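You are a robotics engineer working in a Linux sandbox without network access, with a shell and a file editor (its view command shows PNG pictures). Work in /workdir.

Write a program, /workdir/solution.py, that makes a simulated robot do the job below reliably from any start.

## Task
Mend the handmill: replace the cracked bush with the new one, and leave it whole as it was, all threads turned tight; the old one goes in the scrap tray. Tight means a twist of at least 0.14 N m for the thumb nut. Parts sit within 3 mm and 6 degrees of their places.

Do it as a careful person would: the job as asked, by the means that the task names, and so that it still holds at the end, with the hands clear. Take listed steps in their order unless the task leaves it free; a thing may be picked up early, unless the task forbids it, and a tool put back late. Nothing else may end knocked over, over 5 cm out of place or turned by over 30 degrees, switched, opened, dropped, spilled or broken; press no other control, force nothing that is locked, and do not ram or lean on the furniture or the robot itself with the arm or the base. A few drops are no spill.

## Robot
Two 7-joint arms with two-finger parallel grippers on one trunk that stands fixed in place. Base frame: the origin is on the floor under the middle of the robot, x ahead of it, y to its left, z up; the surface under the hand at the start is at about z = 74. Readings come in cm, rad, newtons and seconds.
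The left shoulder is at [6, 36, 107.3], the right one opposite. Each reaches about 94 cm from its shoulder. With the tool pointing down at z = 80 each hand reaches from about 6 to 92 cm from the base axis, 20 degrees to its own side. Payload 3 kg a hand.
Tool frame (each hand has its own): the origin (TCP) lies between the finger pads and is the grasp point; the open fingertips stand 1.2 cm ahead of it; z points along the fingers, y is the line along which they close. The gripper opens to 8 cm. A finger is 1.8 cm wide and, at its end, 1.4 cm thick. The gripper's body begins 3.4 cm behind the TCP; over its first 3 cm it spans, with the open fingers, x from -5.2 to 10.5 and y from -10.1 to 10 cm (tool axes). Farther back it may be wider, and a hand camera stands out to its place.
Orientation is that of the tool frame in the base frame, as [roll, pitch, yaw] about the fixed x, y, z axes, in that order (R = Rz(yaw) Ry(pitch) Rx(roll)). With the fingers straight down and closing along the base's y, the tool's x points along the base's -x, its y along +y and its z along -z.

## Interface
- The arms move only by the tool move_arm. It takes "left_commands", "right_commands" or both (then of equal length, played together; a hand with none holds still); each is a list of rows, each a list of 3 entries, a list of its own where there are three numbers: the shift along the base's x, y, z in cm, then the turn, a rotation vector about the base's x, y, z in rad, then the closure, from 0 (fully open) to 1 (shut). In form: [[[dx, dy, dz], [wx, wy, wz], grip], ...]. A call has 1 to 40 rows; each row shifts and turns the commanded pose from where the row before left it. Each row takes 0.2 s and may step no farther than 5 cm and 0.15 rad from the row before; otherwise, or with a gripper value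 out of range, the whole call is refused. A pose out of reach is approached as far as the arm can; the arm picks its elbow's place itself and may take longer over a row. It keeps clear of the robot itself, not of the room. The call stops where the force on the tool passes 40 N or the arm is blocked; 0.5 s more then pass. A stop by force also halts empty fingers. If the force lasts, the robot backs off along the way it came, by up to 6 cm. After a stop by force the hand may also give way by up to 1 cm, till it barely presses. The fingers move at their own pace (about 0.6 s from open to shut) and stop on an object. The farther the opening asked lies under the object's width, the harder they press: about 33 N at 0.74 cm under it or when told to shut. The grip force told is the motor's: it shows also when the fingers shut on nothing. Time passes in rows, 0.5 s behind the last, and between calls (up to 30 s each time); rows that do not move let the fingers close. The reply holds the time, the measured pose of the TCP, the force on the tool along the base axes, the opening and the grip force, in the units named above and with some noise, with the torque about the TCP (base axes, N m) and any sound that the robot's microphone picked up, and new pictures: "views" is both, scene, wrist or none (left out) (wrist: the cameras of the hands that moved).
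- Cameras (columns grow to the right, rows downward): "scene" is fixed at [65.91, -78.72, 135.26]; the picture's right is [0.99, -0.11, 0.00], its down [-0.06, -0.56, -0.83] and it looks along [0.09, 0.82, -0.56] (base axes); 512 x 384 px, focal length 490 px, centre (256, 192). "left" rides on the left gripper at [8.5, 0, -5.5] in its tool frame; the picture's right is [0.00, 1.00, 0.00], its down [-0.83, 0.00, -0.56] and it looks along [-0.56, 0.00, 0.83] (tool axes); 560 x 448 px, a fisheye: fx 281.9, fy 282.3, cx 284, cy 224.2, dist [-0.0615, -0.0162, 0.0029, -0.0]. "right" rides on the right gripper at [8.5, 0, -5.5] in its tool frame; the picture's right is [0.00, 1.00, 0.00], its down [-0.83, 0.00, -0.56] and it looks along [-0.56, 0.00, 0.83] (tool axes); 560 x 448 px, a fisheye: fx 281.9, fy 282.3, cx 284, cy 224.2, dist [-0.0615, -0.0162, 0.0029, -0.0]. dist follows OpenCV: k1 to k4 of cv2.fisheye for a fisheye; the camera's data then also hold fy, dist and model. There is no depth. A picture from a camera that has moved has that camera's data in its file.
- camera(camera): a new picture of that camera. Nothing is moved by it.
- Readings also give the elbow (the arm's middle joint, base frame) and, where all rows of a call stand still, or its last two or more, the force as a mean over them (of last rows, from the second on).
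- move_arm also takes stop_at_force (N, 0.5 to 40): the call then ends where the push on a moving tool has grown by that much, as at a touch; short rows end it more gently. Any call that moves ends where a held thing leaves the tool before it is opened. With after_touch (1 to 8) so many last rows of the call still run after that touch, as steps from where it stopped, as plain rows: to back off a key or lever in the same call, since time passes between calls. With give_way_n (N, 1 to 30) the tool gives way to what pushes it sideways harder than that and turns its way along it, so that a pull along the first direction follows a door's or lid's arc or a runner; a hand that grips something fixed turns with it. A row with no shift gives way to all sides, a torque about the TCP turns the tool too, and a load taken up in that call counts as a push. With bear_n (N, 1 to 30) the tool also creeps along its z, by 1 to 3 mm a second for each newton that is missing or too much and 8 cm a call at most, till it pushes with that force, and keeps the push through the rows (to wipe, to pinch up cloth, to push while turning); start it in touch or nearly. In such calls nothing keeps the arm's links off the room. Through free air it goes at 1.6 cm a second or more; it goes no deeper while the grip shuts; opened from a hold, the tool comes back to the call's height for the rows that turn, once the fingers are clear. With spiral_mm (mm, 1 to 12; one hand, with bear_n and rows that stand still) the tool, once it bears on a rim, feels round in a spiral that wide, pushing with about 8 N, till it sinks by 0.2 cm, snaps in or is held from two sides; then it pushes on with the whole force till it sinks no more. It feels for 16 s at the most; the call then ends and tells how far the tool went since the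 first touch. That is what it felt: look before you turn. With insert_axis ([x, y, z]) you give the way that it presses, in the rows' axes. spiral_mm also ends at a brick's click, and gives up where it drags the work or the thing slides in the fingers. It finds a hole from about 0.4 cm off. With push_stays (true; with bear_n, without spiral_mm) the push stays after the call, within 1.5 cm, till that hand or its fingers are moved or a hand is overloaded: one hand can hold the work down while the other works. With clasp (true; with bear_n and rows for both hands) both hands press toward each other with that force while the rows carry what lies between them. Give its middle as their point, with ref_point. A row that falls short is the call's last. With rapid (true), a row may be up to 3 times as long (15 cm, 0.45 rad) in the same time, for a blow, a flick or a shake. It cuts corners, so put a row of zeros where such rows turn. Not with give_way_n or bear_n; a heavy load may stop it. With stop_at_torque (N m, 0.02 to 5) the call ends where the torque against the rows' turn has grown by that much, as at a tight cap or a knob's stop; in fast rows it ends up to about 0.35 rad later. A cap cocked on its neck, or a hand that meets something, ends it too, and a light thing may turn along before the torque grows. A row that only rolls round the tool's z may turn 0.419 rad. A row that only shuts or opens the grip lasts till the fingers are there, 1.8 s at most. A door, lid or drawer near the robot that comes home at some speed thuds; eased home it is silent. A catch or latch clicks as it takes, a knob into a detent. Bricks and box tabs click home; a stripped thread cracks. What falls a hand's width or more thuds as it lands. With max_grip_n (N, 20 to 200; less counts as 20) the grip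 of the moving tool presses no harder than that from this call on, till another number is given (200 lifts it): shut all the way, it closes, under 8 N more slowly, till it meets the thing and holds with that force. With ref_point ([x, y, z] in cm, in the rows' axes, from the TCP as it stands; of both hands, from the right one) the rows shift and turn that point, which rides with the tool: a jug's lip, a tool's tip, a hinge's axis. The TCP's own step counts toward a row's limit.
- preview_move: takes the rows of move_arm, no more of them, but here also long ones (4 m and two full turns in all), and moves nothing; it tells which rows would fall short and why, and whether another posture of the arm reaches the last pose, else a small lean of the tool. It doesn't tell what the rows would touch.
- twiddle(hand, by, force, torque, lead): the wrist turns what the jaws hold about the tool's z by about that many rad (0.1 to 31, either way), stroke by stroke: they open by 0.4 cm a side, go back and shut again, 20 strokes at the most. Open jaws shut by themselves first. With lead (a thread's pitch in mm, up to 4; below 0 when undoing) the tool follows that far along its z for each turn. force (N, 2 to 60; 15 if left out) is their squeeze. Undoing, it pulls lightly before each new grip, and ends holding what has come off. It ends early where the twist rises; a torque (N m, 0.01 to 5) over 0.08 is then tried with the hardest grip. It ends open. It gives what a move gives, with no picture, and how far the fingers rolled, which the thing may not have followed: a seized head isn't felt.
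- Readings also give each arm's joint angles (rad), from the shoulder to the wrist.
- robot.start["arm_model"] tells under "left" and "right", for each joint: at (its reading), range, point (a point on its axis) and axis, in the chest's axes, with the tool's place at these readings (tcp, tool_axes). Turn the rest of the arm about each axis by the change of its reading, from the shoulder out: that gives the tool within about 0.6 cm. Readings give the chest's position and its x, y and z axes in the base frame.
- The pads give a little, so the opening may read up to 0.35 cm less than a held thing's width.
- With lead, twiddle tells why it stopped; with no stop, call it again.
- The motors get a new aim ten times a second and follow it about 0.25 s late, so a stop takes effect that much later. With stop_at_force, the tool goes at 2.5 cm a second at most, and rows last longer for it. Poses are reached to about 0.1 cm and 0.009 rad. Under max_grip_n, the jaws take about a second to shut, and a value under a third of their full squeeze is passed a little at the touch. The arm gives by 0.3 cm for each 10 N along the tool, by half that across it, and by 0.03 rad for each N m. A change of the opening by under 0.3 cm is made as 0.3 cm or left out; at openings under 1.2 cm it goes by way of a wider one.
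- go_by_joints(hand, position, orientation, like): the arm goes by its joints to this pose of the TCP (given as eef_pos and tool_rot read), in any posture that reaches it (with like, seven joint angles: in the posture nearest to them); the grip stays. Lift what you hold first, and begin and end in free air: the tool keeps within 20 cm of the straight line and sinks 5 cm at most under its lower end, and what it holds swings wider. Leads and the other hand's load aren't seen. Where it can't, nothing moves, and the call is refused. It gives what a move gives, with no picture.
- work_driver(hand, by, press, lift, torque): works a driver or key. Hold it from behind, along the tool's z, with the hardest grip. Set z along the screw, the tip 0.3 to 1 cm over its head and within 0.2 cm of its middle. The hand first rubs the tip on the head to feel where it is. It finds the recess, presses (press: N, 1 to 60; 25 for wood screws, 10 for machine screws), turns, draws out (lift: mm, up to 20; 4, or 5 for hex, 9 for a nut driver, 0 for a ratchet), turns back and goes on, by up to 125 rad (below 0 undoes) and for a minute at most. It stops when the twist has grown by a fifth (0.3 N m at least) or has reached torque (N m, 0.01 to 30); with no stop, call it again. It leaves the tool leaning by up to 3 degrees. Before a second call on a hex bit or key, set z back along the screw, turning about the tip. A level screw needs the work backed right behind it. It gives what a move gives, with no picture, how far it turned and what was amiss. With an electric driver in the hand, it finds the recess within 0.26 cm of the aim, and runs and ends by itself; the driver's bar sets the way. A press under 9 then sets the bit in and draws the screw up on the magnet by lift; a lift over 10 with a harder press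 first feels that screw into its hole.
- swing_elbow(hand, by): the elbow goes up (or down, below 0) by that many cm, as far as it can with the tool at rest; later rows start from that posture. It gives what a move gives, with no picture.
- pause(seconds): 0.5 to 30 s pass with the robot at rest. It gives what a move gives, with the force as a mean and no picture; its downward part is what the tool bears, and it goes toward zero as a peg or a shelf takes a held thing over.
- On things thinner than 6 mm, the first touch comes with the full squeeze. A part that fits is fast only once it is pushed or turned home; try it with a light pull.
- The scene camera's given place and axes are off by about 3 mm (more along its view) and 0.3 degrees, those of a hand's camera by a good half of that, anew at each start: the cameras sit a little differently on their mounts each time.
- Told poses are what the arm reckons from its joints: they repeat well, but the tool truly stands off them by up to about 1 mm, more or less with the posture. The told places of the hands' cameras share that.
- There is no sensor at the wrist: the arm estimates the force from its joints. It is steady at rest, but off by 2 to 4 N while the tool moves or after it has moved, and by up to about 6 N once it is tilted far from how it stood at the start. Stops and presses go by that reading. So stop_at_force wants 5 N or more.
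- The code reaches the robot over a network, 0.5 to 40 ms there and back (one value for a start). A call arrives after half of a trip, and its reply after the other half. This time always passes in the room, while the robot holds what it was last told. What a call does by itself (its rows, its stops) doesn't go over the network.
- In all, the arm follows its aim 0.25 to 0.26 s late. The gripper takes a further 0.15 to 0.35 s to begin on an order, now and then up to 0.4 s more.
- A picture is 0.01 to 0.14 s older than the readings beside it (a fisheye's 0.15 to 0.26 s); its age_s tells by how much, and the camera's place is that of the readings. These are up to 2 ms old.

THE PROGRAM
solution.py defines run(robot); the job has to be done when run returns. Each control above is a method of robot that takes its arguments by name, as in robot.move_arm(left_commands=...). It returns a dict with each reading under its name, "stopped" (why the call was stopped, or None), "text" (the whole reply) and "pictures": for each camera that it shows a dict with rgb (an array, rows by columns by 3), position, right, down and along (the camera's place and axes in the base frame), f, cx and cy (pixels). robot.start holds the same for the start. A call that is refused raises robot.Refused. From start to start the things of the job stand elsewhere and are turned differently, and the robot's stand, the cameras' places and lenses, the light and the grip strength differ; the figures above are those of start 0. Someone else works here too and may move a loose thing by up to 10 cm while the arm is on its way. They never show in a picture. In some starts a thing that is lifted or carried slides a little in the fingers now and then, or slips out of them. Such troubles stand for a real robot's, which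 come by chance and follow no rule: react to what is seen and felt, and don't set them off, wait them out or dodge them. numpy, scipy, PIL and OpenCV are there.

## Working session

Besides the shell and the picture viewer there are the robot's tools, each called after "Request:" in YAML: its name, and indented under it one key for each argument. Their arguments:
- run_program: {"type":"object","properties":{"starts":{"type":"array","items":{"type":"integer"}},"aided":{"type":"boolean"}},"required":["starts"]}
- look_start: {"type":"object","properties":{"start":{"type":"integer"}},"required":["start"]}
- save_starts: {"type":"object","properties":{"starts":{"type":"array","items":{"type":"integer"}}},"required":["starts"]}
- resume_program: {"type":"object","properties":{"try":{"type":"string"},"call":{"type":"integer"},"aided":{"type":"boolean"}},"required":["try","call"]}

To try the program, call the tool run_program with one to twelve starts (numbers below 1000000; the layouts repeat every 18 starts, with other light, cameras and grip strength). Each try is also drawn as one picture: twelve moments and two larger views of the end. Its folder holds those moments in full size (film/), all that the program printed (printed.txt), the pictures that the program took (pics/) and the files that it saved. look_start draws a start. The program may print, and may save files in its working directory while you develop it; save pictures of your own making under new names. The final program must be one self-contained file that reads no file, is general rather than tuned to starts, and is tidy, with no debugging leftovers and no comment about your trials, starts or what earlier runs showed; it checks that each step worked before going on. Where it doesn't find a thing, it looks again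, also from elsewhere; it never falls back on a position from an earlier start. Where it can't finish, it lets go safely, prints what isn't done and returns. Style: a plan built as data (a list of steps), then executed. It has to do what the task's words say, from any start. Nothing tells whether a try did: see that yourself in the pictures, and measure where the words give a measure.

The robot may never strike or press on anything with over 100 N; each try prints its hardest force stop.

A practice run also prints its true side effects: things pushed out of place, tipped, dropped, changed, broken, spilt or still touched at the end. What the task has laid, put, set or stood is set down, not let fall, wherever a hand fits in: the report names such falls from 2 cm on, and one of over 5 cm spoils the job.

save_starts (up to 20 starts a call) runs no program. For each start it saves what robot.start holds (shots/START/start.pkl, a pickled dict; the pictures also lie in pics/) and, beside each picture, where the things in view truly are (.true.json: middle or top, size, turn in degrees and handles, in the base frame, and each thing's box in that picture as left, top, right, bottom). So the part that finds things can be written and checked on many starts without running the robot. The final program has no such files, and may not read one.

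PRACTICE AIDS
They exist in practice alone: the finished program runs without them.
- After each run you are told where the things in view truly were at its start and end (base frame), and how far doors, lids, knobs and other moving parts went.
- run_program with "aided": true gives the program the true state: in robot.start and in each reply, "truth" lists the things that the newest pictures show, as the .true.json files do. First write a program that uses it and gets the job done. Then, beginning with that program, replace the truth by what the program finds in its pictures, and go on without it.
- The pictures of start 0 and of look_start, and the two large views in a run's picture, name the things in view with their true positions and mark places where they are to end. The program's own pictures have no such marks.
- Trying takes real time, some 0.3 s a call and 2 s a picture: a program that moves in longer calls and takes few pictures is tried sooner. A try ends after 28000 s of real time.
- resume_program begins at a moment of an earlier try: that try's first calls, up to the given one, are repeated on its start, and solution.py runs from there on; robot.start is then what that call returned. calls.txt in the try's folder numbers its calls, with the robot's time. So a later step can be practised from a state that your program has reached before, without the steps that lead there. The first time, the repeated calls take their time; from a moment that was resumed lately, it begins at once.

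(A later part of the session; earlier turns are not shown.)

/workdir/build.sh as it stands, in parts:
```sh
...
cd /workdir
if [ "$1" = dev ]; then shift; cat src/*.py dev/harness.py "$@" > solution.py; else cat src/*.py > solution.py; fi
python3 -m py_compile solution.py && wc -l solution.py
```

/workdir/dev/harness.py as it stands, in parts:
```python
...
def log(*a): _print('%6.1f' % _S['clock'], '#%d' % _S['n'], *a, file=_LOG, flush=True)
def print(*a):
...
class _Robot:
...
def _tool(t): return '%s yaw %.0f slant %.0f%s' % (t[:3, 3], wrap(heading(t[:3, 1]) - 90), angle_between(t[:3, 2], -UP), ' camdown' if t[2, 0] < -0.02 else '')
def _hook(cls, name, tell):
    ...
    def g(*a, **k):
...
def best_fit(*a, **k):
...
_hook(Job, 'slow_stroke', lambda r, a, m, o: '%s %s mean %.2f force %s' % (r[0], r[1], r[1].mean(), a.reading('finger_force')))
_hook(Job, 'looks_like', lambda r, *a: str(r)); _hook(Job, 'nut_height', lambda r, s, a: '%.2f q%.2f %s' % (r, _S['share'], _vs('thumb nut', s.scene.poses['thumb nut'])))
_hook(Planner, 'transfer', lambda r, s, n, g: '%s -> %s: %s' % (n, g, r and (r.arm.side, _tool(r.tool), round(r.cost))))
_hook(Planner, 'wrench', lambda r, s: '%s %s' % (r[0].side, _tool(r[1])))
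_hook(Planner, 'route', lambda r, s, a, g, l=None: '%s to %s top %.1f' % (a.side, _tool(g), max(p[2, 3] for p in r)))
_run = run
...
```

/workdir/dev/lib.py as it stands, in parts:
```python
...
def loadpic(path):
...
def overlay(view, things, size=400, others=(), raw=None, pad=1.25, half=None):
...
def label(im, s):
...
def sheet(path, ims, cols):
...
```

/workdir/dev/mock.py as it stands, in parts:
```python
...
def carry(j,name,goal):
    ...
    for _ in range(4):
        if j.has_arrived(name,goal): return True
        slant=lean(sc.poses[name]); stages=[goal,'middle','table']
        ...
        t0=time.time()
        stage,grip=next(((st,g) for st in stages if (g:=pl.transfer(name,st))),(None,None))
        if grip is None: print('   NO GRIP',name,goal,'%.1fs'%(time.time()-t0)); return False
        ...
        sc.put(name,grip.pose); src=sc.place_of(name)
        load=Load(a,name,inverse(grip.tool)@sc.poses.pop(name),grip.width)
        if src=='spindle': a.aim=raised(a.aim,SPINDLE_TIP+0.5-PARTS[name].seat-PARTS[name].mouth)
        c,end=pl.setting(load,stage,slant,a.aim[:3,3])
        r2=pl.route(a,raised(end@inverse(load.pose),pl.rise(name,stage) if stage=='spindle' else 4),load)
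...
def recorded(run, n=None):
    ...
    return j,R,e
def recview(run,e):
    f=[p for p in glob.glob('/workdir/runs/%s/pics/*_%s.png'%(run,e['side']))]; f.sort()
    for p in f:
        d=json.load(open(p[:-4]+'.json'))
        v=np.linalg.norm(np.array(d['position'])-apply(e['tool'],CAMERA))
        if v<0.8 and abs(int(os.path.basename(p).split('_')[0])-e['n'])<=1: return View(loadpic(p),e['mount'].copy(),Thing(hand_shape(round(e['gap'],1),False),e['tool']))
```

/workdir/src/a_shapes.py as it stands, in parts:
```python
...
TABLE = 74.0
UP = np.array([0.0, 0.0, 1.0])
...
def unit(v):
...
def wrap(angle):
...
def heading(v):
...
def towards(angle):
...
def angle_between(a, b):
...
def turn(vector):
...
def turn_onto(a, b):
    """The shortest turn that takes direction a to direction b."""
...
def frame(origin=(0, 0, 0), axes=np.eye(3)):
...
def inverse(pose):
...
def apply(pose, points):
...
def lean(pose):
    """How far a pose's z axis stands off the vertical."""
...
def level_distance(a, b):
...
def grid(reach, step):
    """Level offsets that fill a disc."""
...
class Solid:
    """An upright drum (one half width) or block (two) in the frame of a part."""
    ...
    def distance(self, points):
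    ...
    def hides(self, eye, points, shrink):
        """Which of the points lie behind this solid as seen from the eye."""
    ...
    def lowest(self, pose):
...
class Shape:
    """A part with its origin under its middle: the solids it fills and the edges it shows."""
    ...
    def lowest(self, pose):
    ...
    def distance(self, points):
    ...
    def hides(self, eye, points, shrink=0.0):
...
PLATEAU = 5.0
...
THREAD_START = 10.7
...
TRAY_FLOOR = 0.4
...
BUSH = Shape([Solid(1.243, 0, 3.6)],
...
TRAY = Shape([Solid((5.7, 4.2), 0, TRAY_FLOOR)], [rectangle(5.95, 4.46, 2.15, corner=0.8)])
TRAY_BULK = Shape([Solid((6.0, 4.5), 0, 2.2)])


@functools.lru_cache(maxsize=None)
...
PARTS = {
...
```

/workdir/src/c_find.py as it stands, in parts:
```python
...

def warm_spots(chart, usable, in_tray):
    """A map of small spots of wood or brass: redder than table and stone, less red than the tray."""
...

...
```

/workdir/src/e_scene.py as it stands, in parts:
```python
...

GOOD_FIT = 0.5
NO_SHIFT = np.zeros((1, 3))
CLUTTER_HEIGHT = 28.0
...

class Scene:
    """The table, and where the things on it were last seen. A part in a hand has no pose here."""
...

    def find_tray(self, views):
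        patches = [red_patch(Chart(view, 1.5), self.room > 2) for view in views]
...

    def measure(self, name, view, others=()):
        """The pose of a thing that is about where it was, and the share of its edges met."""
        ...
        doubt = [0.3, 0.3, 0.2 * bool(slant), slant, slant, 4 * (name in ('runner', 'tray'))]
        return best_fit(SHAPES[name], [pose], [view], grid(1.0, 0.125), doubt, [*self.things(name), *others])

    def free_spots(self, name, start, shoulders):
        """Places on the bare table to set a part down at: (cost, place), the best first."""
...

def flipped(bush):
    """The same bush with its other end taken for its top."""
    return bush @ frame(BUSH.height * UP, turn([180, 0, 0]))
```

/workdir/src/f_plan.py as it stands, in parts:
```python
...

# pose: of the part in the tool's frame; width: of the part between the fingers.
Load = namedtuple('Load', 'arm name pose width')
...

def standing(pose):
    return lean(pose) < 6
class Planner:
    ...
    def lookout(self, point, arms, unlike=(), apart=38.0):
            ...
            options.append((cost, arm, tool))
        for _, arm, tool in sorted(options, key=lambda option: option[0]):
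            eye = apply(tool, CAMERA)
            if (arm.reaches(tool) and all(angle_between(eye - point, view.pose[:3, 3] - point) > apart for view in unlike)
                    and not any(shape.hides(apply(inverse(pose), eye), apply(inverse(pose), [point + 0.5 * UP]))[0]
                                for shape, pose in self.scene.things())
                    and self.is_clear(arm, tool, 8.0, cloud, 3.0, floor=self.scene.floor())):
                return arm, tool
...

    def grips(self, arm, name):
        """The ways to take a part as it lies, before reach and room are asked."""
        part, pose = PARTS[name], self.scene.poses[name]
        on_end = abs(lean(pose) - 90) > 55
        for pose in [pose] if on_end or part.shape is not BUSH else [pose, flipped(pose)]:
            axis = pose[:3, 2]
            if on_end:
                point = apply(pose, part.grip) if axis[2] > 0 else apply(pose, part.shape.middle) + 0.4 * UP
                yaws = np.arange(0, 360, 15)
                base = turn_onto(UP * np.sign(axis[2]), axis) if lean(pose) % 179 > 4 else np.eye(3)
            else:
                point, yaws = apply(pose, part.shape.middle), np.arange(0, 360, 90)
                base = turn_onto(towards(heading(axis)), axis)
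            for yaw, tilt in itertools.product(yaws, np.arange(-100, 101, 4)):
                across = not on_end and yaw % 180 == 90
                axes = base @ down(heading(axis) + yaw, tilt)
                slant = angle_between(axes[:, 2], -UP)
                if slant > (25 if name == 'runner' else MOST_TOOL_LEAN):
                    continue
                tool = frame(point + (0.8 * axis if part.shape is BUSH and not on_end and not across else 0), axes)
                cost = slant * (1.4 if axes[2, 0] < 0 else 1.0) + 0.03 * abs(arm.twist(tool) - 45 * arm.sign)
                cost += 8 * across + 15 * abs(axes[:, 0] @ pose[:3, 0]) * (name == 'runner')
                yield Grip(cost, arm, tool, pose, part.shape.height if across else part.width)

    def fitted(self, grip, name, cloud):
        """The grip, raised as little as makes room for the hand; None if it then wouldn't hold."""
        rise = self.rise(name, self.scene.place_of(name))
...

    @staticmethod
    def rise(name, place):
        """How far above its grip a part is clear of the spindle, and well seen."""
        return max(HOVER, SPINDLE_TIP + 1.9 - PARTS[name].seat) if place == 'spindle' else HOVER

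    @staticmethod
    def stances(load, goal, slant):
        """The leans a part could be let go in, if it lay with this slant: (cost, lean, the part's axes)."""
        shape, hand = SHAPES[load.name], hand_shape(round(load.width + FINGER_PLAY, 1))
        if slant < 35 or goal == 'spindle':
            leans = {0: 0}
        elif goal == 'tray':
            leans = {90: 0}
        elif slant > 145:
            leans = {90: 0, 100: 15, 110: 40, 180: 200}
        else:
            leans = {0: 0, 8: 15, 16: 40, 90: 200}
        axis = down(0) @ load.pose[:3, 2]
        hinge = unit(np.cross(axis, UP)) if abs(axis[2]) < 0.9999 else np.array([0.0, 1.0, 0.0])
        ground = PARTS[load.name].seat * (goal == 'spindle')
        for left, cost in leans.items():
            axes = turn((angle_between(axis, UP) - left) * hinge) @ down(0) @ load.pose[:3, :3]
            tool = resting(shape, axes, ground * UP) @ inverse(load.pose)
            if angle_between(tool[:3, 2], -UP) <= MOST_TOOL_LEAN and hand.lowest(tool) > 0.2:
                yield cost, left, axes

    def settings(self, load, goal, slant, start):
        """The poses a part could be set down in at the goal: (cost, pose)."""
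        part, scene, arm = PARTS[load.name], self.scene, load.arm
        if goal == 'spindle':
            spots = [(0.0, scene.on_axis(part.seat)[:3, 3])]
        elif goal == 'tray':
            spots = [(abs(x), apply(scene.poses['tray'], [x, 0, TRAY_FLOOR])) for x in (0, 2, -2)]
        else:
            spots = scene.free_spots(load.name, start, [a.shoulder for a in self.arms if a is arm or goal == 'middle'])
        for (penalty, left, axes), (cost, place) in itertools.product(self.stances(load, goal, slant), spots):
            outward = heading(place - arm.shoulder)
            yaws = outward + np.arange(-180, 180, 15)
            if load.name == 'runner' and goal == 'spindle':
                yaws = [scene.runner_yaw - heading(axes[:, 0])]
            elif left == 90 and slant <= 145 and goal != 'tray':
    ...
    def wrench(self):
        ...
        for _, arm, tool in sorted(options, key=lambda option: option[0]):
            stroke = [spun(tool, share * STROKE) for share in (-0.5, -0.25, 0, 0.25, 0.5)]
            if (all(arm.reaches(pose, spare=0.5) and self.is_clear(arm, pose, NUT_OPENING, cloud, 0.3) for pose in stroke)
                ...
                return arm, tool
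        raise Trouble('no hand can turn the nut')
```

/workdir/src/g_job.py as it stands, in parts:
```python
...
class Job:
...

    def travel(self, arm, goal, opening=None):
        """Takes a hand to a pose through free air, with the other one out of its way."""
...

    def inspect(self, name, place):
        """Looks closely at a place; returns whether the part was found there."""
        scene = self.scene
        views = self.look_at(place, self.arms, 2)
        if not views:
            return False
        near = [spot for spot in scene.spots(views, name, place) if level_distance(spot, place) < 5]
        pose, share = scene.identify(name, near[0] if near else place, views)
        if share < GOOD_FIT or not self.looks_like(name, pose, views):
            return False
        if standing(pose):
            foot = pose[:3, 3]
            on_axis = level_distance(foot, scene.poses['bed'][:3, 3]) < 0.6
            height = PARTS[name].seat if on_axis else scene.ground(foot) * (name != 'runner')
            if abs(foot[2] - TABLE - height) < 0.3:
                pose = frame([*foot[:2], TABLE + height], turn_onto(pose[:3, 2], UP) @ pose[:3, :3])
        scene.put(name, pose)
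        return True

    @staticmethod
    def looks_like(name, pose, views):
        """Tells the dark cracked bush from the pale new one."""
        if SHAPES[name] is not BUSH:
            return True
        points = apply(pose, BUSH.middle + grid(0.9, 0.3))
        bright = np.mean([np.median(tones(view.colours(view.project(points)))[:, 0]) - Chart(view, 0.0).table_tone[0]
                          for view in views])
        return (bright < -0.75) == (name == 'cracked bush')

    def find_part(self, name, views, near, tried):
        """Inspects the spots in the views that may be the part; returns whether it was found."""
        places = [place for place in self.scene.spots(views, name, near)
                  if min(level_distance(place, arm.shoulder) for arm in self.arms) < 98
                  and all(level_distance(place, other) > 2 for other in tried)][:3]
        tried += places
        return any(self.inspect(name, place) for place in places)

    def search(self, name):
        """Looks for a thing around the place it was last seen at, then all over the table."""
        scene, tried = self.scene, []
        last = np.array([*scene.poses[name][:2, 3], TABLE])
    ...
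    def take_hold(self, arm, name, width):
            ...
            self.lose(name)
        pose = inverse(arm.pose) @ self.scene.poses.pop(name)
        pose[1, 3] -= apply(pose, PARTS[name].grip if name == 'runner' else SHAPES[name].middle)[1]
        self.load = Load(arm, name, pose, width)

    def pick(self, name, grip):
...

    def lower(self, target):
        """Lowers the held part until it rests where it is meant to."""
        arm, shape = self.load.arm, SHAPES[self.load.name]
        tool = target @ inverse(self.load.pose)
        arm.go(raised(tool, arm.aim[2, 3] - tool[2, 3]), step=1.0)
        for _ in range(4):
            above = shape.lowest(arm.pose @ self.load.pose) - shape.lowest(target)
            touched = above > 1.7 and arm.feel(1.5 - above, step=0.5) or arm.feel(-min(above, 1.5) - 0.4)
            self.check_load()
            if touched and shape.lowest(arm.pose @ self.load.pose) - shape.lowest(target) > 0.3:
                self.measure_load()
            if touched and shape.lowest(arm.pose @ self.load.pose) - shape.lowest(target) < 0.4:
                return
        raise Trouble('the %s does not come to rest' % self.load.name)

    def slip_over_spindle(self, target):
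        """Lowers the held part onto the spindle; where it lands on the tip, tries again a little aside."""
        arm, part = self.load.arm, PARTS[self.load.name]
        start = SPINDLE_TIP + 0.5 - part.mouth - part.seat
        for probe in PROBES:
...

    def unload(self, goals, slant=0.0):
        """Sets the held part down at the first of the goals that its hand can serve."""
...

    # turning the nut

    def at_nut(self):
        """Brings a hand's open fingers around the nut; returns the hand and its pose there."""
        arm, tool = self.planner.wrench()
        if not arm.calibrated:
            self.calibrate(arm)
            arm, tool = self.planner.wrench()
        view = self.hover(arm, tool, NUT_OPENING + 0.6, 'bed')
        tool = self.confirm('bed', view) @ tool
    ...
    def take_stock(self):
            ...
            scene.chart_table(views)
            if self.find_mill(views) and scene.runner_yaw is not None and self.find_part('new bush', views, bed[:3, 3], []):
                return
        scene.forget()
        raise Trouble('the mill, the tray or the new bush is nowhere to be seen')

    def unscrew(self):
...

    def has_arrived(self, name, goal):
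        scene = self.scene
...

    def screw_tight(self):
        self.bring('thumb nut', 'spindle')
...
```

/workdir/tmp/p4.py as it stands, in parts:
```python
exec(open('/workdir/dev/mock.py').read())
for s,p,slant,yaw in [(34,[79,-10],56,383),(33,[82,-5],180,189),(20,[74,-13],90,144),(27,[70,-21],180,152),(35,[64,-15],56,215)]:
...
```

```bash
cd /workdir && python3 - <<'E'
import re
s=open('dev/mock.py').read()
i=s.index('def recview')
s=s[:i]+'''def recview(run,e):
    R=pickle.load(open('/workdir/runs/%s/rec.pkl'%run,'rb'))['rec']
    k=[r['n'] for r in R].index(e['n'])
    f=sorted((p for p in glob.glob('/workdir/runs/%s/pics/*.png'%run) if not os.path.basename(p).startswith('000')), key=lambda p:int(os.path.basename(p).split('_')[0]))
    p=f[k]; d=json.load(open(p[:-4]+'.json'))
    assert np.linalg.norm(np.array(d['position'])-apply(e['tool'],CAMERA))<0.9, (p,k)
    return View(loadpic(p),e['mount'].copy(),Thing(hand_shape(round(e['gap'],1),False),e['tool']))
'''
open('dev/mock.py','w').write(s)
E
cat > tmp/v1.py <<'E'
exec(open('/workdir/dev/mock.py').read())
ims=[]
j,R,e=recorded('014_start39',83); v=recview('014_start39',e)
p,q=j.scene.measure('tray',v,[Thing(BUSH,e['tool']@e['load'][1])]); print(q)
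ims.append(overlay(v,[Thing(TRAY,p)],size=500))
j,R,e=recorded('014_start39',134); v=recview('014_start39',e)
p,q=j.scene.measure('tray',v,[Thing(BUSH,e['tool']@e['load'][1])]); print(q)
ims.append(overlay(v,[Thing(TRAY,p)],size=500))
for n in (47,49):
    j,R,e=recorded('014_start48',n); v=recview('014_start48',e)
    ims.append(overlay(v,[Thing(NUT,resting(NUT,turn(75*UP)@turn([0,55,0]),np.array([78.37,-14.88,74])))],size=500,half=90))
sheet('tmp/v1.png',ims,2)
E
python3 tmp/v1.py
```

```text
0.49802871315431096
0.6836632754318867
```

View /workdir/tmp/v1.png

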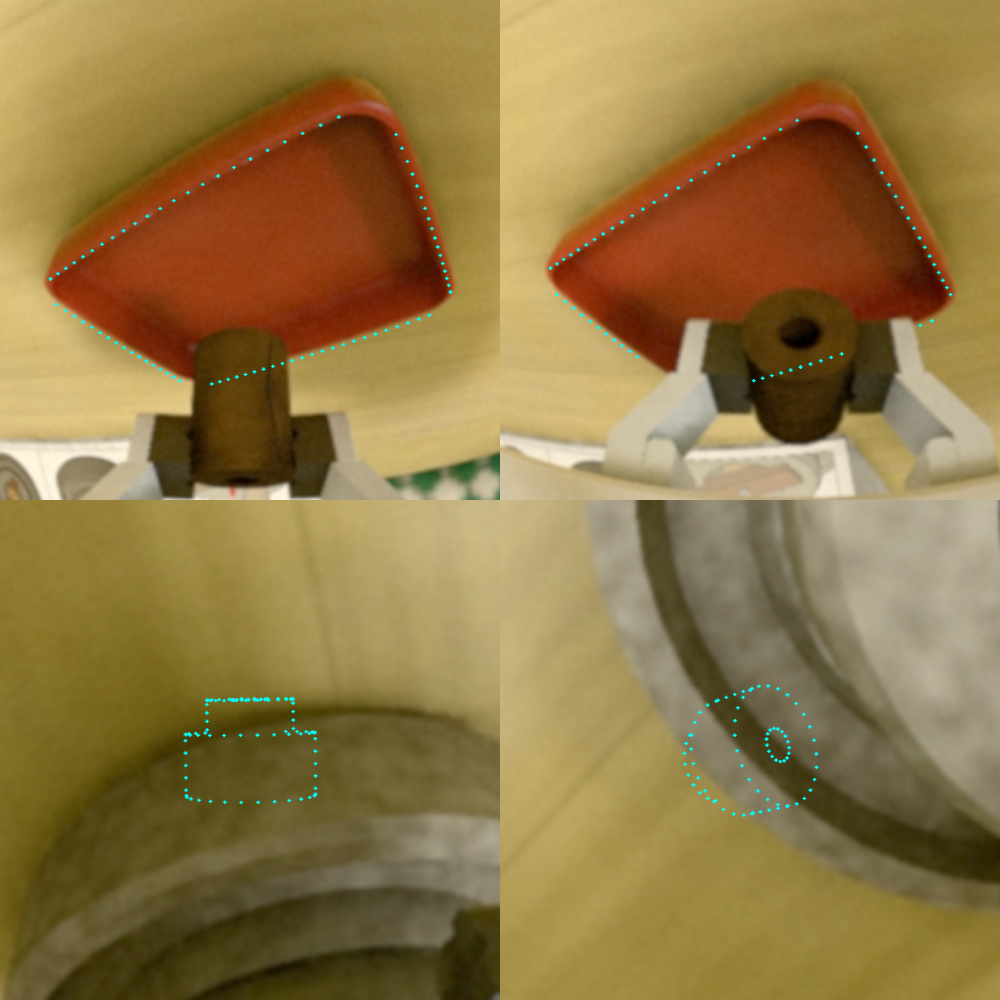

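```bash
cd /workdir && cat > tmp/v2.py <<'E'
exec(open('/workdir/dev/mock.py').read())
P=np.array([(x,y,2.0) for x in np.linspace(-5.2,5.2,14) for y in np.linspace(-3.7,3.7,10)])
for s in (36,39,40,43,44,49,51,52):
    run='014_start%d'%s
    R=pickle.load(open('runs/%s/rec.pkl'%run,'rb'))['rec']; out=[]
    for e in R:
        if 'tray' not in e['poses'] or 'tray' in e['missing'] or level_distance(e['poses']['tray'][:3,3],e['tool'][:3,3])>22: continue
        v=recview(run,e); T=e['poses']['tray']
        others=[Thing(SHAPES[n],p) for n,p in e['poses'].items() if n!='tray' and n not in e['missing']]+([Thing(SHAPES[e['load'][0]],e['tool']@e['load'][1])] if e['load'] else [])
        tone=Chart(v,0.0).table_tone[1]
        r=[]
        for d in ((0,0),(2.5,0),(0,2.5)):
            pts=apply(T@frame([*d,0]),P); pts=pts[v.shows(pts,others)]
            red=tones(v.colours(v.project(pts)))[:,1]-tone
            r.append(np.mean(red>0.25) if len(pts)>20 else -1)
            if d==(0,0): n=len(pts); lo=np.percentile(red,10) if n else 0
        out.append('%d:%.2f/%.2f/%.2f(%d,%.2f)'%(e['n'],*r,n,lo))
    print(s,' '.join(out[:9]))
E
python3 tmp/v2.py
```

```text
36 96:1.00/0.79/0.80(140,0.98) 98:0.99/0.78/0.87(140,0.93) 102:0.99/0.78/0.80(140,0.95) 104:0.99/0.78/0.82(140,0.86) 114:0.99/0.78/0.80(140,0.66) 116:0.99/0.78/0.80(140,0.38) 118:0.99/0.76/0.79(140,0.38) 120:0.96/0.76/0.79(140,0.31)
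39 49:1.00/0.86/0.87(129,0.90) 71:-1.00/-1.00/-1.00(0,0.00) 83:1.00/0.77/0.85(129,0.77) 93:0.99/0.83/0.78(140,0.61) 95:0.99/0.83/0.79(140,0.44) 97:0.97/0.84/0.77(140,0.41) 99:0.99/0.84/0.74(140,0.31) 103:1.00/0.83/0.78(126,0.83) 105:1.00/0.83/0.84(121,0.73)
40 12:-1.00/-1.00/-1.00(0,0.00) 72:1.00/0.85/0.79(140,0.99) 74:-1.00/-1.00/0.32(7,0.96) 85:1.00/0.83/0.78(119,0.92) 91:1.00/0.78/0.79(127,0.94) 149:1.00/0.75/0.76(121,0.93) 155:-1.00/-1.00/-1.00(1,0.77) 161:1.00/0.74/0.76(114,0.96) 172:-1.00/-1.00/0.00(0,0.00)
43 124:1.00/0.85/0.80(140,0.85) 126:1.00/0.78/0.80(137,1.01)
44 8:1.00/0.86/0.70(140,0.83) 10:1.00/0.86/0.79(140,0.50) 12:1.00/1.00/-1.00(47,1.01) 20:1.00/0.87/0.80(92,0.90) 75:1.00/0.86/0.77(140,0.93) 86:1.00/0.86/0.73(140,0.92) 88:1.00/1.00/1.00(63,0.93) 90:1.00/0.86/0.72(140,0.84) 96:1.00/0.86/0.76(140,0.93)
49 12:-1.00/-1.00/-1.00(16,0.94) 64:1.00/0.91/0.80(140,0.89) 66:1.00/0.91/0.79(140,0.87) 68:0.99/0.92/0.89(135,0.75) 70:1.00/0.86/0.40(38,0.69) 74:1.00/0.93/0.89(120,0.81) 76:1.00/1.00/1.00(100,0.79) 85:0.99/1.00/1.00(75,0.76) 91:0.99/0.91/0.98(119,0.77)
51 94:-1.00/-1.00/-1.00(0,0.00) 113:0.96/0.76/0.67(140,0.87) 115:0.96/0.76/0.66(140,0.46) 117:0.96/0.76/0.75(140,0.35) 119:0.99/0.79/0.68(140,0.36) 123:1.00/0.77/0.72(127,0.87) 125:1.00/0.76/0.74(125,0.97) 131:1.00/0.76/0.77(119,0.98) 139:1.00/0.76/0.79(118,0.97)
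52 12:-1.00/-1.00/-1.00(0,0.00) 56:1.00/0.80/-1.00(34,0.47) 80:1.00/0.99/0.64(107,0.96) 87:1.00/0.85/0.67(128,0.99) 149:1.00/0.80/-1.00(40,0.46) 156:-1.00/-1.00/-1.00(9,0.38) 159:1.00/0.81/-1.00(37,0.42)
```

```bash
cd /workdir && cat > tmp/v3.py <<'E'
exec(open('/workdir/dev/mock.py').read())
run='014_start43'
R=pickle.load(open('runs/%s/rec.pkl'%run,'rb'))['rec']
es=[e for e in R if 113<=e['n']<=131]; print([(e['n'],e['side']) for e in es])
ims=[]
for e in es[:9]:
    v=recview(run,e); im=v.rgb.astype(np.uint8).copy()
    u=v.project(np.array([63.5,-2,75.8])); cv2.circle(im,tuple(int(x) for x in u),25,(0,255,255),1)
    ims.append(label(cv2.resize(im,(420,336)),'%d %s'%(e['n'],e['side'])))
sheet('tmp/v3.png',ims,3); print({k:p[:3,3] for k,p in es[0]['poses'].items()})
E
python3 tmp/v3.py
```

```text
[(115, 'right'), (117, 'right'), (119, 'right'), (121, 'right'), (124, 'left'), (126, 'left'), (129, 'right'), (131, 'right')]
{'tray': array([90.24, 15.63, 74.  ]), 'bed': array([76.73, -5.86, 74.  ]), 'new bush': array([ 78.09, -22.37,  74.  ]), 'thumb nut': array([ 63.83, -25.01,  74.  ]), 'runner': array([60.01, 13.01, 74.  ]), 'cracked bush': array([61.98, -9.05, 82.58])}
```

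View /workdir/tmp/v3.png

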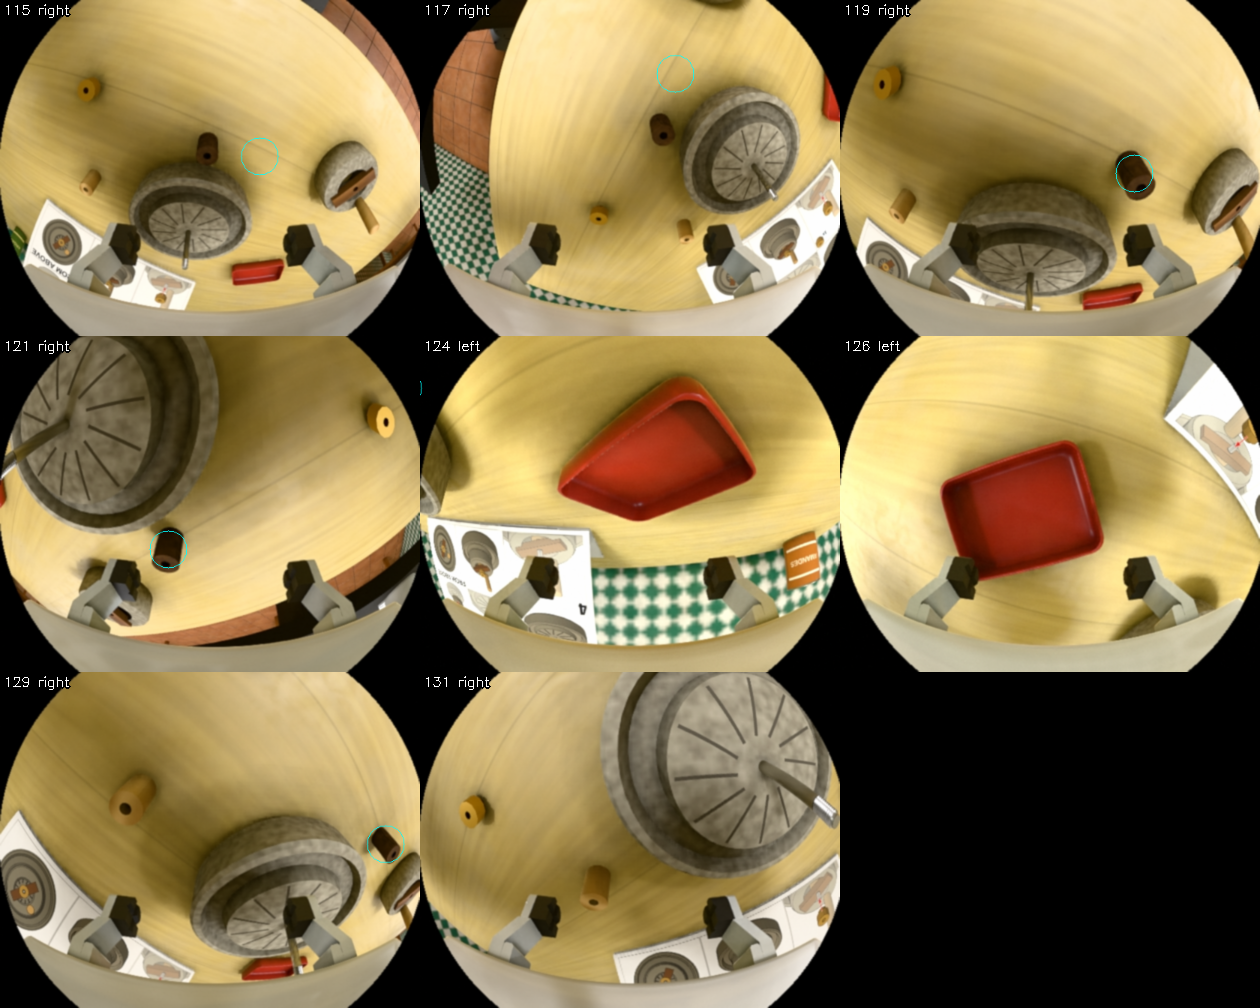

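```bash
cd /workdir && cp -r src tmp/src_014 && python3 - <<'E'
def edit(path, *pairs):
    s=open(path).read()
    for a,b in pairs:
        assert s.count(a)==1, (path, s.count(a), a[:70])
        s=s.replace(a,b)
    open(path,'w').write(s)
def between(path, a, b):
    s=open(path).read(); i=s.index(a); return s[i:s.index(b,i)]

# ---- shapes
edit('src/a_shapes.py',
("TRAY_BULK = Shape([Solid((6.0, 4.5), 0, 2.2)])\n",
 "TRAY_BULK = Shape([Solid((6.0, 4.5), 0, 2.2)])\nTRAY_OPENING = np.array([(x, y, 2.0) for x in np.linspace(-5.2, 5.2, 14) for y in np.linspace(-3.7, 3.7, 10)])\n"))

# ---- scene
f='src/e_scene.py'
edit(f,
("GOOD_FIT = 0.5\n","GOOD_FIT, SURE_FIT = 0.5, 0.65\n"),
(between(f,"        return best_fit(SHAPES[name], [pose], [view], grid(1.0, 0.125)","    def free_spots"),
'''        others = [*self.things(name), *others]
        pose, share = best_fit(SHAPES[name], [pose], [view], grid(1.0, 0.125), doubt, others)
        return pose, float(shows_tray(view, pose, others)) if name == 'tray' else share

    def is_credible(self, name, pose, views):
        """Whether the part can lie so: inside no other thing, and dark only if it is the cracked bush."""
        middle = apply(pose, SHAPES[name].middle)
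        for other, at in self.poses.items():
            threaded = other == 'bed' and level_distance(middle, at[:3, 3]) < 6 and middle[2] > TABLE + PLATEAU
            threaded |= {name, other} in ({'runner', 'new bush'}, {'runner', 'cracked bush'}) and middle[2] > TABLE + PLATEAU
            if (other != name and other not in self.missing and not threaded
                    and SHAPES[other].distance(apply(inverse(at), [middle]))[0] < 0.3):
                return False
        if SHAPES[name] is not BUSH:
            return True
        bright = np.mean([np.median(tones_at(view, middle + grid(0.9, 0.3))[:, 0]) for view in views])
        return (bright < -0.75) == (name == 'cracked bush')

'''),
("def flipped(bush):\n    \"\"\"The same bush with its other end taken for its top.\"\"\"\n    return bush @ frame(BUSH.height * UP, turn([180, 0, 0]))\n",""),
("class Scene:",
'''def flipped(bush):
    """The same bush with its other end taken for its top."""
    return bush @ frame(BUSH.height * UP, turn([180, 0, 0]))


class Scene:'''))
s=open(f).read().rstrip()+'\n'; open(f,'w').write(s)

edit('src/c_find.py',
("def warm_spots(",
'''def tones_at(view, points):
    """The tones that the view shows at these points, against those of the table."""
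    return tones(view.colours(view.project(points))) - Chart(view, 0.0).table_tone


def shows_tray(view, pose, others):
    """Whether the view is red wherever it shows the inside of a tray in this pose."""
    points = apply(pose, TRAY_OPENING)
    points = points[view.shows(points, others)]
    return len(points) > 10 and np.mean(tones_at(view, points)[:, 1] > 0.25) > 0.9


def warm_spots('''))

# ---- planner
f='src/f_plan.py'
edit(f,
(between(f,"# pose: of the part in the tool's frame","def standing"),
'''# The leans that a part may be let go in at each goal, with their costs. Off upright, it tips as it will.
LEANS = {'spindle': {0: 0}, 'tray': {0: 0, 90: 5},
         'table': {0: 0, 8: 15, 16: 40, 90: 200, 100: 215, 110: 240, **dict.fromkeys((40, 56, 72, 130, 155, 180), 400)}}

# pose: of the part in the tool's frame; width: of the part between the fingers.
Load = namedtuple('Load', 'arm name pose width')


def squared(name, pose):
    """A part's pose in the tool's frame once the flat pads have centred it and turned it square to them."""
    held, axis = apply(pose, PARTS[name].grip if name == 'runner' else SHAPES[name].middle), pose[:3, 2]
    square = turn_onto(axis, axis * ([0, 1, 0] if abs(axis[1]) > 0.71 else [1, 0, 1]))
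    return frame(held * [1, 0, 1], square) @ frame(-held) @ pose


class Grip(namedtuple('Grip', 'cost arm tool pose width')):
    """The tool's pose to shut the fingers in, on a part that lies in a pose."""

    def load(self, name, rise=0.0):
        return Load(self.arm, name, squared(name, inverse(raised(self.tool, rise)) @ self.pose), self.width)


'''),
('''            if (arm.reaches(tool) and all(angle_between(eye - point, view.pose[:3, 3] - point) > apart for view in unlike)
                    and not any(shape.hides(apply(inverse(pose), eye), apply(inverse(pose), [point + 0.5 * UP]))[0]
                                for shape, pose in self.scene.things())
''','''            front = point + 0.5 * UP + unit(eye - point)
            if (arm.reaches(tool)
                    and all(angle_between(eye - point, view.pose[:3, 3] - point) > apart for view in unlike)
                    and not any(shape.hides(apply(inverse(pose), eye), apply(inverse(pose), [front]))[0]
                                for shape, pose in self.scene.things())
'''),
(between(f,"    def grips(self","    def fitted"),
'''    def grips(self, arm, name):
        """The ways to take a part as it lies, before reach and room are asked."""
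        part, pose = PARTS[name], self.scene.poses[name]
        on_end = abs(lean(pose) - 90) > 55
        for pose in [pose] if on_end or part.shape is not BUSH else [pose, flipped(pose)]:
            axis = pose[:3, 2]
            if on_end:
                point = apply(pose, part.grip) if axis[2] > 0 else apply(pose, part.shape.middle) + 0.4 * UP
                yaws, skews = np.arange(0, 360, 15), [0]
                base = turn_onto(UP * np.sign(axis[2]), axis) if lean(pose) % 179 > 4 else np.eye(3)
            else:
                point = apply(pose, part.shape.middle)
                yaws, skews = np.arange(0, 360, 90), [0, 20, -20] + [40, -40] * (part.shape is NUT)
                base = turn_onto(towards(heading(axis)), axis)
            for yaw, skew, tilt in itertools.product(yaws, skews, np.arange(-100, 101, 4)):
                across = not on_end and yaw % 180 == 90
                axes = turn(skew * UP) @ base @ down(heading(axis) + yaw, tilt)
                slant = angle_between(axes[:, 2], -UP)
                if slant > (25 if name == 'runner' else MOST_TOOL_LEAN) or (across and abs(skew) > 20):
                    continue
                tool = frame(point + (0.8 * axis if part.shape is BUSH and not on_end and not across else 0), axes)
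                cost = slant * (1.4 if axes[2, 0] < 0 else 1.0) + 0.03 * abs(arm.twist(tool) - 45 * arm.sign)
                cost += 8 * across + 3 * abs(skew) + 15 * abs(axes[:, 0] @ pose[:3, 0]) * (name == 'runner')
                yield Grip(cost, arm, tool, pose, part.shape.height if across else part.width)

'''),
(between(f,"    @staticmethod\n    def stances","            stroke = [spun")+between(f,"            stroke = [spun","        raise Trouble('no hand can turn")+"        raise Trouble('no hand can turn the nut')\n",
'''    @staticmethod
    def stances(load, goal):
        """The leans that the hand could let a part go in at the goal: (cost, lean, the part's axes)."""
        shape, hand = SHAPES[load.name], hand_shape(round(load.width + FINGER_PLAY, 1))
        axis = down(0) @ load.pose[:3, 2]
        hinge = unit(np.cross(axis, UP)) if abs(axis[2]) < 0.9999 else np.array([0.0, 1.0, 0.0])
        ground = PARTS[load.name].seat * (goal == 'spindle')
        for slant, cost in LEANS['spindle' if load.name == 'runner' else goal if goal in LEANS else 'table'].items():
            axes = turn((angle_between(axis, UP) - slant) * hinge) @ down(0) @ load.pose[:3, :3]
            tool = resting(shape, axes, ground * UP) @ inverse(load.pose)
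            if angle_between(tool[:3, 2], -UP) <= MOST_TOOL_LEAN and hand.lowest(tool) > 0.2:
                yield cost, slant, axes

    def settings(self, load, goal, start):
        """The poses a part could be set down in at the goal: (cost, pose)."""
        part, scene, arm = PARTS[load.name], self.scene, load.arm
        if goal == 'spindle':
            spots = [(0.0, scene.on_axis(part.seat)[:3, 3])]
        elif goal == 'tray':
            spots = [(abs(x), apply(scene.poses['tray'], [x, 0, TRAY_FLOOR])) for x in (0, 2, -2)]
        else:
            spots = scene.free_spots(load.name, start, [a.shoulder for a in self.arms if a is arm or goal == 'middle'])
        for (penalty, slant, axes), (cost, place) in itertools.product(list(self.stances(load, goal))[:3], spots):
            outward = heading(place - arm.shoulder)
            best, weight, swings = outward, 0.03, np.arange(-180, 180, 15)
            if load.name == 'runner' and goal == 'spindle':
                best, swings = scene.runner_yaw - heading(axes[:, 0]), [0]
            elif 30 < slant < 150 and goal != 'tray':
                # A lying part is easiest to stand up when its top faces the shoulder.
                best, weight = outward + 180 - heading(axes[:, 2]), 0.3
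            for swing in swings:
                yield cost + penalty + weight * abs(swing), resting(part.shape, turn((best + swing) * UP) @ axes, place)

    def setting(self, load, goal, start):
        """The best pose to set a held part down in at the goal, with its cost; or None."""
        cloud, rise = self.scene.cloud(load.name), self.rise(load.name, goal)
        for cost, pose in sorted(self.settings(load, goal, start), key=cheapest):
            if self.can_work(load.arm, pose @ inverse(load.pose), load.width + FINGER_PLAY, cloud, rise):
                return cost, pose
        return None

    def transfers(self, name, goal):
        """The ways for one hand to take a part to the goal, the best first: (arm, poses on the way, grip)."""
        start, cloud = self.scene.poses[name][:3, 3], self.scene.cloud(name)
        at_spindle = 'spindle' in (goal, self.scene.place_of(name))
        options, found, settings = [], [], {}
        for grip in (grip for arm in self.arms for grip in self.grips(arm, name) if arm.reaches(grip.tool)):
            grip = grip._replace(cost=grip.cost + 8 * (at_spindle and not grip.arm.calibrated))
            stance = next(self.stances(grip.load(name, rise=0.5), goal), None)
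            if stance:
                options.append((grip.cost + stance[0], grip))
        for _, grip in sorted(options, key=cheapest):
            grip = self.fitted(grip, name, cloud)
            if grip is None:
                continue
            load = grip.load(name)
            alike = (grip.arm.side, *np.round(load.pose[:3, 0 if name == 'runner' else 2:], 1).ravel())
            if alike not in settings:
                settings[alike] = self.setting(load, goal, start)
            if settings[alike]:
                found.append((grip.cost + settings[alike][0], grip))
            if len(found) >= 10:
                break
        for _, grip in sorted(found, key=cheapest):
            setting = self.setting(grip.load(name), goal, start)
            if setting:
                tools = grip.tool, setting[1] @ inverse(grip.load(name).pose)
                yield grip.arm, [raised(tool, rise) for tool in tools for rise in (HOVER, 0)], grip

    def wrenches(self):
        """The ways to turn the nut clear of the peg, the best first: (arm, poses of a stroke, its middle)."""
        point = apply(self.scene.on_axis(THREAD_START), PARTS['thumb nut'].grip)
        peg, cloud = heading(self.scene.poses['runner'][:3, 0]), self.scene.cloud('thumb nut')
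        options = [(abs(tilt) + 3 * abs(roll) + 0.01 * abs(swing) + 8 * (not arm.calibrated), arm,
                    frame(point, down(peg + swing, tilt) @ turn([roll, 0, 0])))
                   for arm, swing, tilt, roll in itertools.product(
                       self.arms, range(-180, 180, 5), range(-24, 25, 4), (0, -2, 2, -4, 4, -6, 6))]
        for _, arm, tool in sorted(options, key=cheapest):
            stroke = [spun(tool, share * STROKE) for share in (-0.5, -0.25, 0, 0.25, 0.5)]
            if (all(arm.reaches(pose, spare=0.5) for pose in stroke)
                    and all(self.is_clear(arm, pose, NUT_OPENING, cloud, 0.3) for pose in stroke)
                    and self.can_work(arm, tool, NUT_OPENING + 0.6, cloud, HOVER)):
                yield arm, stroke, tool
'''),
("sorted(options, key=lambda option: option[0]):\n            eye","sorted(options, key=cheapest):\n            eye"),
("def standing(pose):","def cheapest(option):\n    return option[0]\n\n\ndef standing(pose):"))

# ---- job
f='src/g_job.py'
edit(f,
(between(f,"    def travel(self","    def fly"),
'''    def make_way(self, arm):
        """Takes the other hand out of this one's way."""
        for other in self.arms:
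            if other is not arm and not np.allclose(other.aim, other.home, atol=0.1):
                self.fly(other, other.home, None)

    def choose(self, options):
        """The first option whose poses its arm says it can go through: (arm, choice), or None."""
        for arm, poses, choice in itertools.islice(options, 30):
            self.make_way(arm)
            if arm.previews_well(poses):
                return arm, choice
        return None

    def travel(self, arm, goal, opening=None):
        """Takes a hand to a pose through free air."""
        self.make_way(arm)
        self.fly(arm, goal, opening)

'''),
(between(f,"    def inspect(self","    def find_tray(self"),
'''    def inspect(self, name, place):
        """Looks closely at a place; yields the share and the pose of what may be the part there."""
        scene = self.scene
        views = self.look_at(place, self.arms, 2)
        if not views:
            return
        spots = scene.spots(views, name, place)
        nearest = next((spot for spot in spots if level_distance(spot, place) < 5), place)
        for spot in [nearest] + [spot for spot in spots[:1] if 5 < level_distance(spot, place) < 16]:
            pose, share = scene.identify(name, spot, views)
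            if share > GOOD_FIT and scene.is_credible(name, pose, views):
                yield share, pose

    def sightings(self, name, near, views):
        """Inspects what the views show, then the place itself, then the whole table."""
        tried = []
        for station in [None, *STATIONS]:
            views = self.overview(station) if station else views
            places = [place for place in (self.scene.spots(views, name, near) if views else [])
                      if min(level_distance(place, arm.shoulder) for arm in self.arms) < 98
                      and all(level_distance(place, other) > 2 for other in tried)][:3]
            tried += places
            for place in places + [near + 1.5 * UP] * (station is None):
                yield from self.inspect(name, place)

    def find_part(self, name, near, views):
        """Finds a part: the first thing that surely is it, or else the likeliest."""
        best = (0.0, None)
        for sighting in self.sightings(name, near, views):
            best = max(best, sighting, key=lambda found: found[0])
            if best[0] > SURE_FIT:
                break
        if best[1] is None:
            raise Trouble('the %s is nowhere to be seen' % name)
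        self.scene.put(name, self.scene.levelled(name, best[1]))

    def search(self, name):
        """Looks for a thing around the place it was last seen at, then all over the table."""
        last = np.array([*self.scene.poses[name][:2, 3], TABLE])
        last = last + self.scene.ground(last) * UP
        views = self.look_at(last + 10 * UP, self.arms, 2)
        if name in PARTS:
            return self.find_part(name, last, views)
        find = self.find_mill if name == 'bed' else self.find_tray
        if not (views and find(views)) and not any(find(self.overview(station)) for station in STATIONS):
            raise Trouble('the %s is nowhere to be seen' % name)

'''),
('''        pose = inverse(arm.pose) @ self.scene.poses.pop(name)
        pose[1, 3] -= apply(pose, PARTS[name].grip if name == 'runner' else SHAPES[name].middle)[1]
        self.load = Load(arm, name, pose, width)
''','''        self.load = Load(arm, name, squared(name, inverse(arm.pose) @ self.scene.poses.pop(name)), width)
'''),
(between(f,"    def lower(self","    def slip_over"),
'''    def lower(self, target):
        """Lowers the held part until it rests where it is meant to."""
        arm, shape = self.load.arm, SHAPES[self.load.name]
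        tool = target @ inverse(self.load.pose)
        arm.go(raised(tool, arm.aim[2, 3] - tool[2, 3]), step=1.0)

        def above():
            return shape.lowest(arm.pose @ self.load.pose) - shape.lowest(target)

        for _ in range(4):
            touched = above() > 1.7 and arm.feel(1.5 - above(), step=0.5) or arm.feel(-min(above(), 1.5) - 1.0)
            self.check_load()
            if touched and above() > 0.3:
                self.measure_load()
            if touched and above() < 0.6:
                return
        raise Trouble('the %s does not come to rest' % self.load.name)

'''),
(between(f,"    def unload(self","    # turning the nut"),
'''    def unload(self, goals):
        """Sets the held part down at the first of the goals that its hand can serve."""
        for goal in goals:
            option = self.planner.setting(self.load, goal, self.load.arm.pose[:3, 3])
            if option and (goal != 'spindle' or self.load.arm.calibrated):
                return self.put_down(goal, option[1])
        raise Trouble('there is no place to set the %s down' % self.load.name)

'''),
('''        arm, tool = self.planner.wrench()
        if not arm.calibrated:
            self.calibrate(arm)
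            arm, tool = self.planner.wrench()
''','''        while (way := self.choose(self.planner.wrenches())) and not way[0].calibrated:
            self.calibrate(way[0])
        if way is None:
            raise Trouble('no hand can turn the nut')
        arm, tool = way
'''),
('''            if self.find_mill(views) and scene.runner_yaw is not None and self.find_part('new bush', views, bed[:3, 3], []):
                return
        scene.forget()
        raise Trouble('the mill, the tray or the new bush is nowhere to be seen')
''','''            if self.find_mill(views) and scene.runner_yaw is not None:
                return self.find_part('new bush', bed[:3, 3] + 15 * unit(views[0].pose[:3, 3] - bed[:3, 3]) * [1, 1, 0], views)
        scene.forget()
        raise Trouble('the mill or the tray is nowhere to be seen')
'''.replace("bed[:3, 3] + 15 * unit(views[0].pose[:3, 3] - bed[:3, 3]) * [1, 1, 0]","bed[:3, 3]")),
(between(f,"    def has_arrived","    def screw_tight"),
'''    def is_at(self, name, goal):
        scene = self.scene
        if self.load or scene.place_of(name) != goal:
            return False
        pose = scene.poses[name]
        if goal == 'spindle':
            askew = name == 'runner' and abs(wrap(heading(pose[:3, 0]) - scene.runner_yaw)) > 4
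            return standing(pose) and pose[2, 3] - TABLE < PARTS[name].seat + 0.3 and not askew
        return goal == 'tray' or standing(pose)

    def bring(self, name, goal):
        """Takes a part to the goal: by way of the table where it must be stood up or change hands.

        A part that has merely fallen into its place is taken up again and set down properly.
        """
        scene, planner = self.scene, self.planner
        for _ in range(6):
            there = self.is_at(name, goal)
            if there and (goal == 'table' or name not in self.dropped):
                return
            stages = [goal] if there else list(dict.fromkeys([goal, 'middle', 'table']))
            if not self.load:
                if goal == 'spindle' and lean(scene.poses[name]) > 35:
                    stages = ['table']
                while stages and not (way := self.choose(planner.transfers(name, stages[0]))):
                    del stages[0]
                if there and not way:
                    return
                if not way:
                    scene.missing.add(name)
                    raise Trouble('no hand can take the %s' % name)
                if 'spindle' in (stages[0], scene.place_of(name)) and not way[0].calibrated:
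                    self.calibrate(way[0])
                    continue
                self.pick(name, way[1])
            self.unload([*stages, 'table'])
        raise Trouble('the %s does not stay where it is put' % name)

'''))
edit('src/e_scene.py',
("    def measure(self, name, view","""    def levelled(self, name, pose):
        \"\"\"The pose set upright on what it stands on, where it nearly is so.\"\"\"
        foot = pose[:3, 3]
        on_axis = level_distance(foot, self.poses['bed'][:3, 3]) < 0.6
        height = TABLE + (PARTS[name].seat if on_axis else self.ground(foot) * (name != 'runner'))
        if lean(pose) < 6 and abs(foot[2] - height) < 0.3:
            return frame([*foot[:2], height], turn_onto(pose[:3, 2], UP) @ pose[:3, :3])
        return pose

    def measure(self, name, view"""))
edit('dev/harness.py',
("_hook(Job, 'looks_like', lambda r, *a: str(r));","_hook(Scene, 'is_credible', lambda r, *a: None if r else 'NO');"),
(between('dev/harness.py',"_hook(Planner, 'transfer'","_hook(Planner, 'route'"),
"_hook(Job, 'choose', lambda r, s, o: str(r and (r[0].side, _tool(r[1].tool) + ' cost %.0f' % r[1].cost if isinstance(r[1], Grip) else _tool(r[1]))))\n_pd = Job.put_down\ndef _pd2(s, g, t):\n    log('put_down', s.load.name, g, t[:3, 3], 'lean %.0f' % lean(t)); return _pd(s, g, t)\nJob.put_down = _pd2\n"))
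edit('dev/mock.py',
("j.has_arrived(name,goal)","j.is_at(name,goal)"),
("stage,grip=next(((st,g) for st in stages if (g:=pl.transfer(name,st))),(None,None))","stage,grip=next(((st,g[2]) for st in stages if (g:=next(pl.transfers(name,st),None))),(None,None))"),
("load=Load(a,name,inverse(grip.tool)@sc.poses.pop(name),grip.width)","load=grip.load(name); sc.poses.pop(name)"),
("pl.setting(load,stage,slant,a.aim[:3,3])","pl.setting(load,stage,a.aim[:3,3])"))
E
./build.sh; cat tmp/p1.py tmp/p3.py
```

```text
1654 solution.py
exec(open('/workdir/dev/mock.py').read())
for s in map(int,sys.argv[1:]):
    j=job_of(s); sc,pl=j.scene,j.planner
    min(j.arms, key=lambda arm: level_distance(arm.shoulder, sc.poses['bed'][:3, 3])).calibrated=True
    print(s,'bed',sc.poses['bed'][:2,3],'yaw',sc.runner_yaw,'bush',sc.poses['new bush'][:2,3],'tray',sc.poses['tray'][:2,3])
    try:
        (a,t),dt=timed(pl.wrench); print('   wrench',a.side,tl(t),'%.1fs'%dt)
        for n,g in [('thumb nut','table'),('runner','table'),('cracked bush','tray'),('new bush','spindle'),('runner','spindle'),('thumb nut','spindle')]: carry(j,n,g)
    except Trouble as e: print('   TROUBLE',e)
exec(open('/workdir/dev/mock.py').read())
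rng=np.random.default_rng(int(sys.argv[1]))
for k in range(int(sys.argv[2])):
    s=rng.choice(S11); j=job_of(s); sc,pl=j.scene,j.planner
    min(j.arms, key=lambda arm: level_distance(arm.shoulder, sc.poses['bed'][:3, 3])).calibrated=True
    import io,contextlib
    kind=sys.argv[3]
    if kind=='bush':
        with contextlib.redirect_stdout(io.StringIO()):
            for n,g in [('thumb nut','table'),('runner','table')]: carry(j,n,g)
        sc.poses['cracked bush']=frame(apply(sc.poses['tray'],[0,0,.4])); name='new bush'; slant=90
    else: name='thumb nut'; slant=rng.choice([56,90,180])
    while True:
        r=rng.choice([7,7,11,12,15,20]); a=rng.uniform(0,360); p=sc.poses['bed'][:3,3]+r*towards(a)
        if sc.room[cell_of(p)]>4 and all(level_distance(p,sc.poses[o][:3,3])>SHAPES[o].solids[0].half[0]+3 for o in sc.poses if o not in (name,'bed') and sc.place_of(o)=='table' or o=='tray' if o!='bed') : break
    yaw=rng.uniform(0,360) if r>9 else a+90
    p[2]=TABLE+sc.ground(p)
    sc.poses[name]=resting(SHAPES[name],turn(yaw*UP)@turn([0,slant,0]),p)
    print(s,name,'r',r,'at',p[:2].round(0),'slant',slant,'yaw %.0f'%yaw)
    try: carry(j,name,'spindle')
    except Trouble as e: print('   TROUBLE',e)
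```

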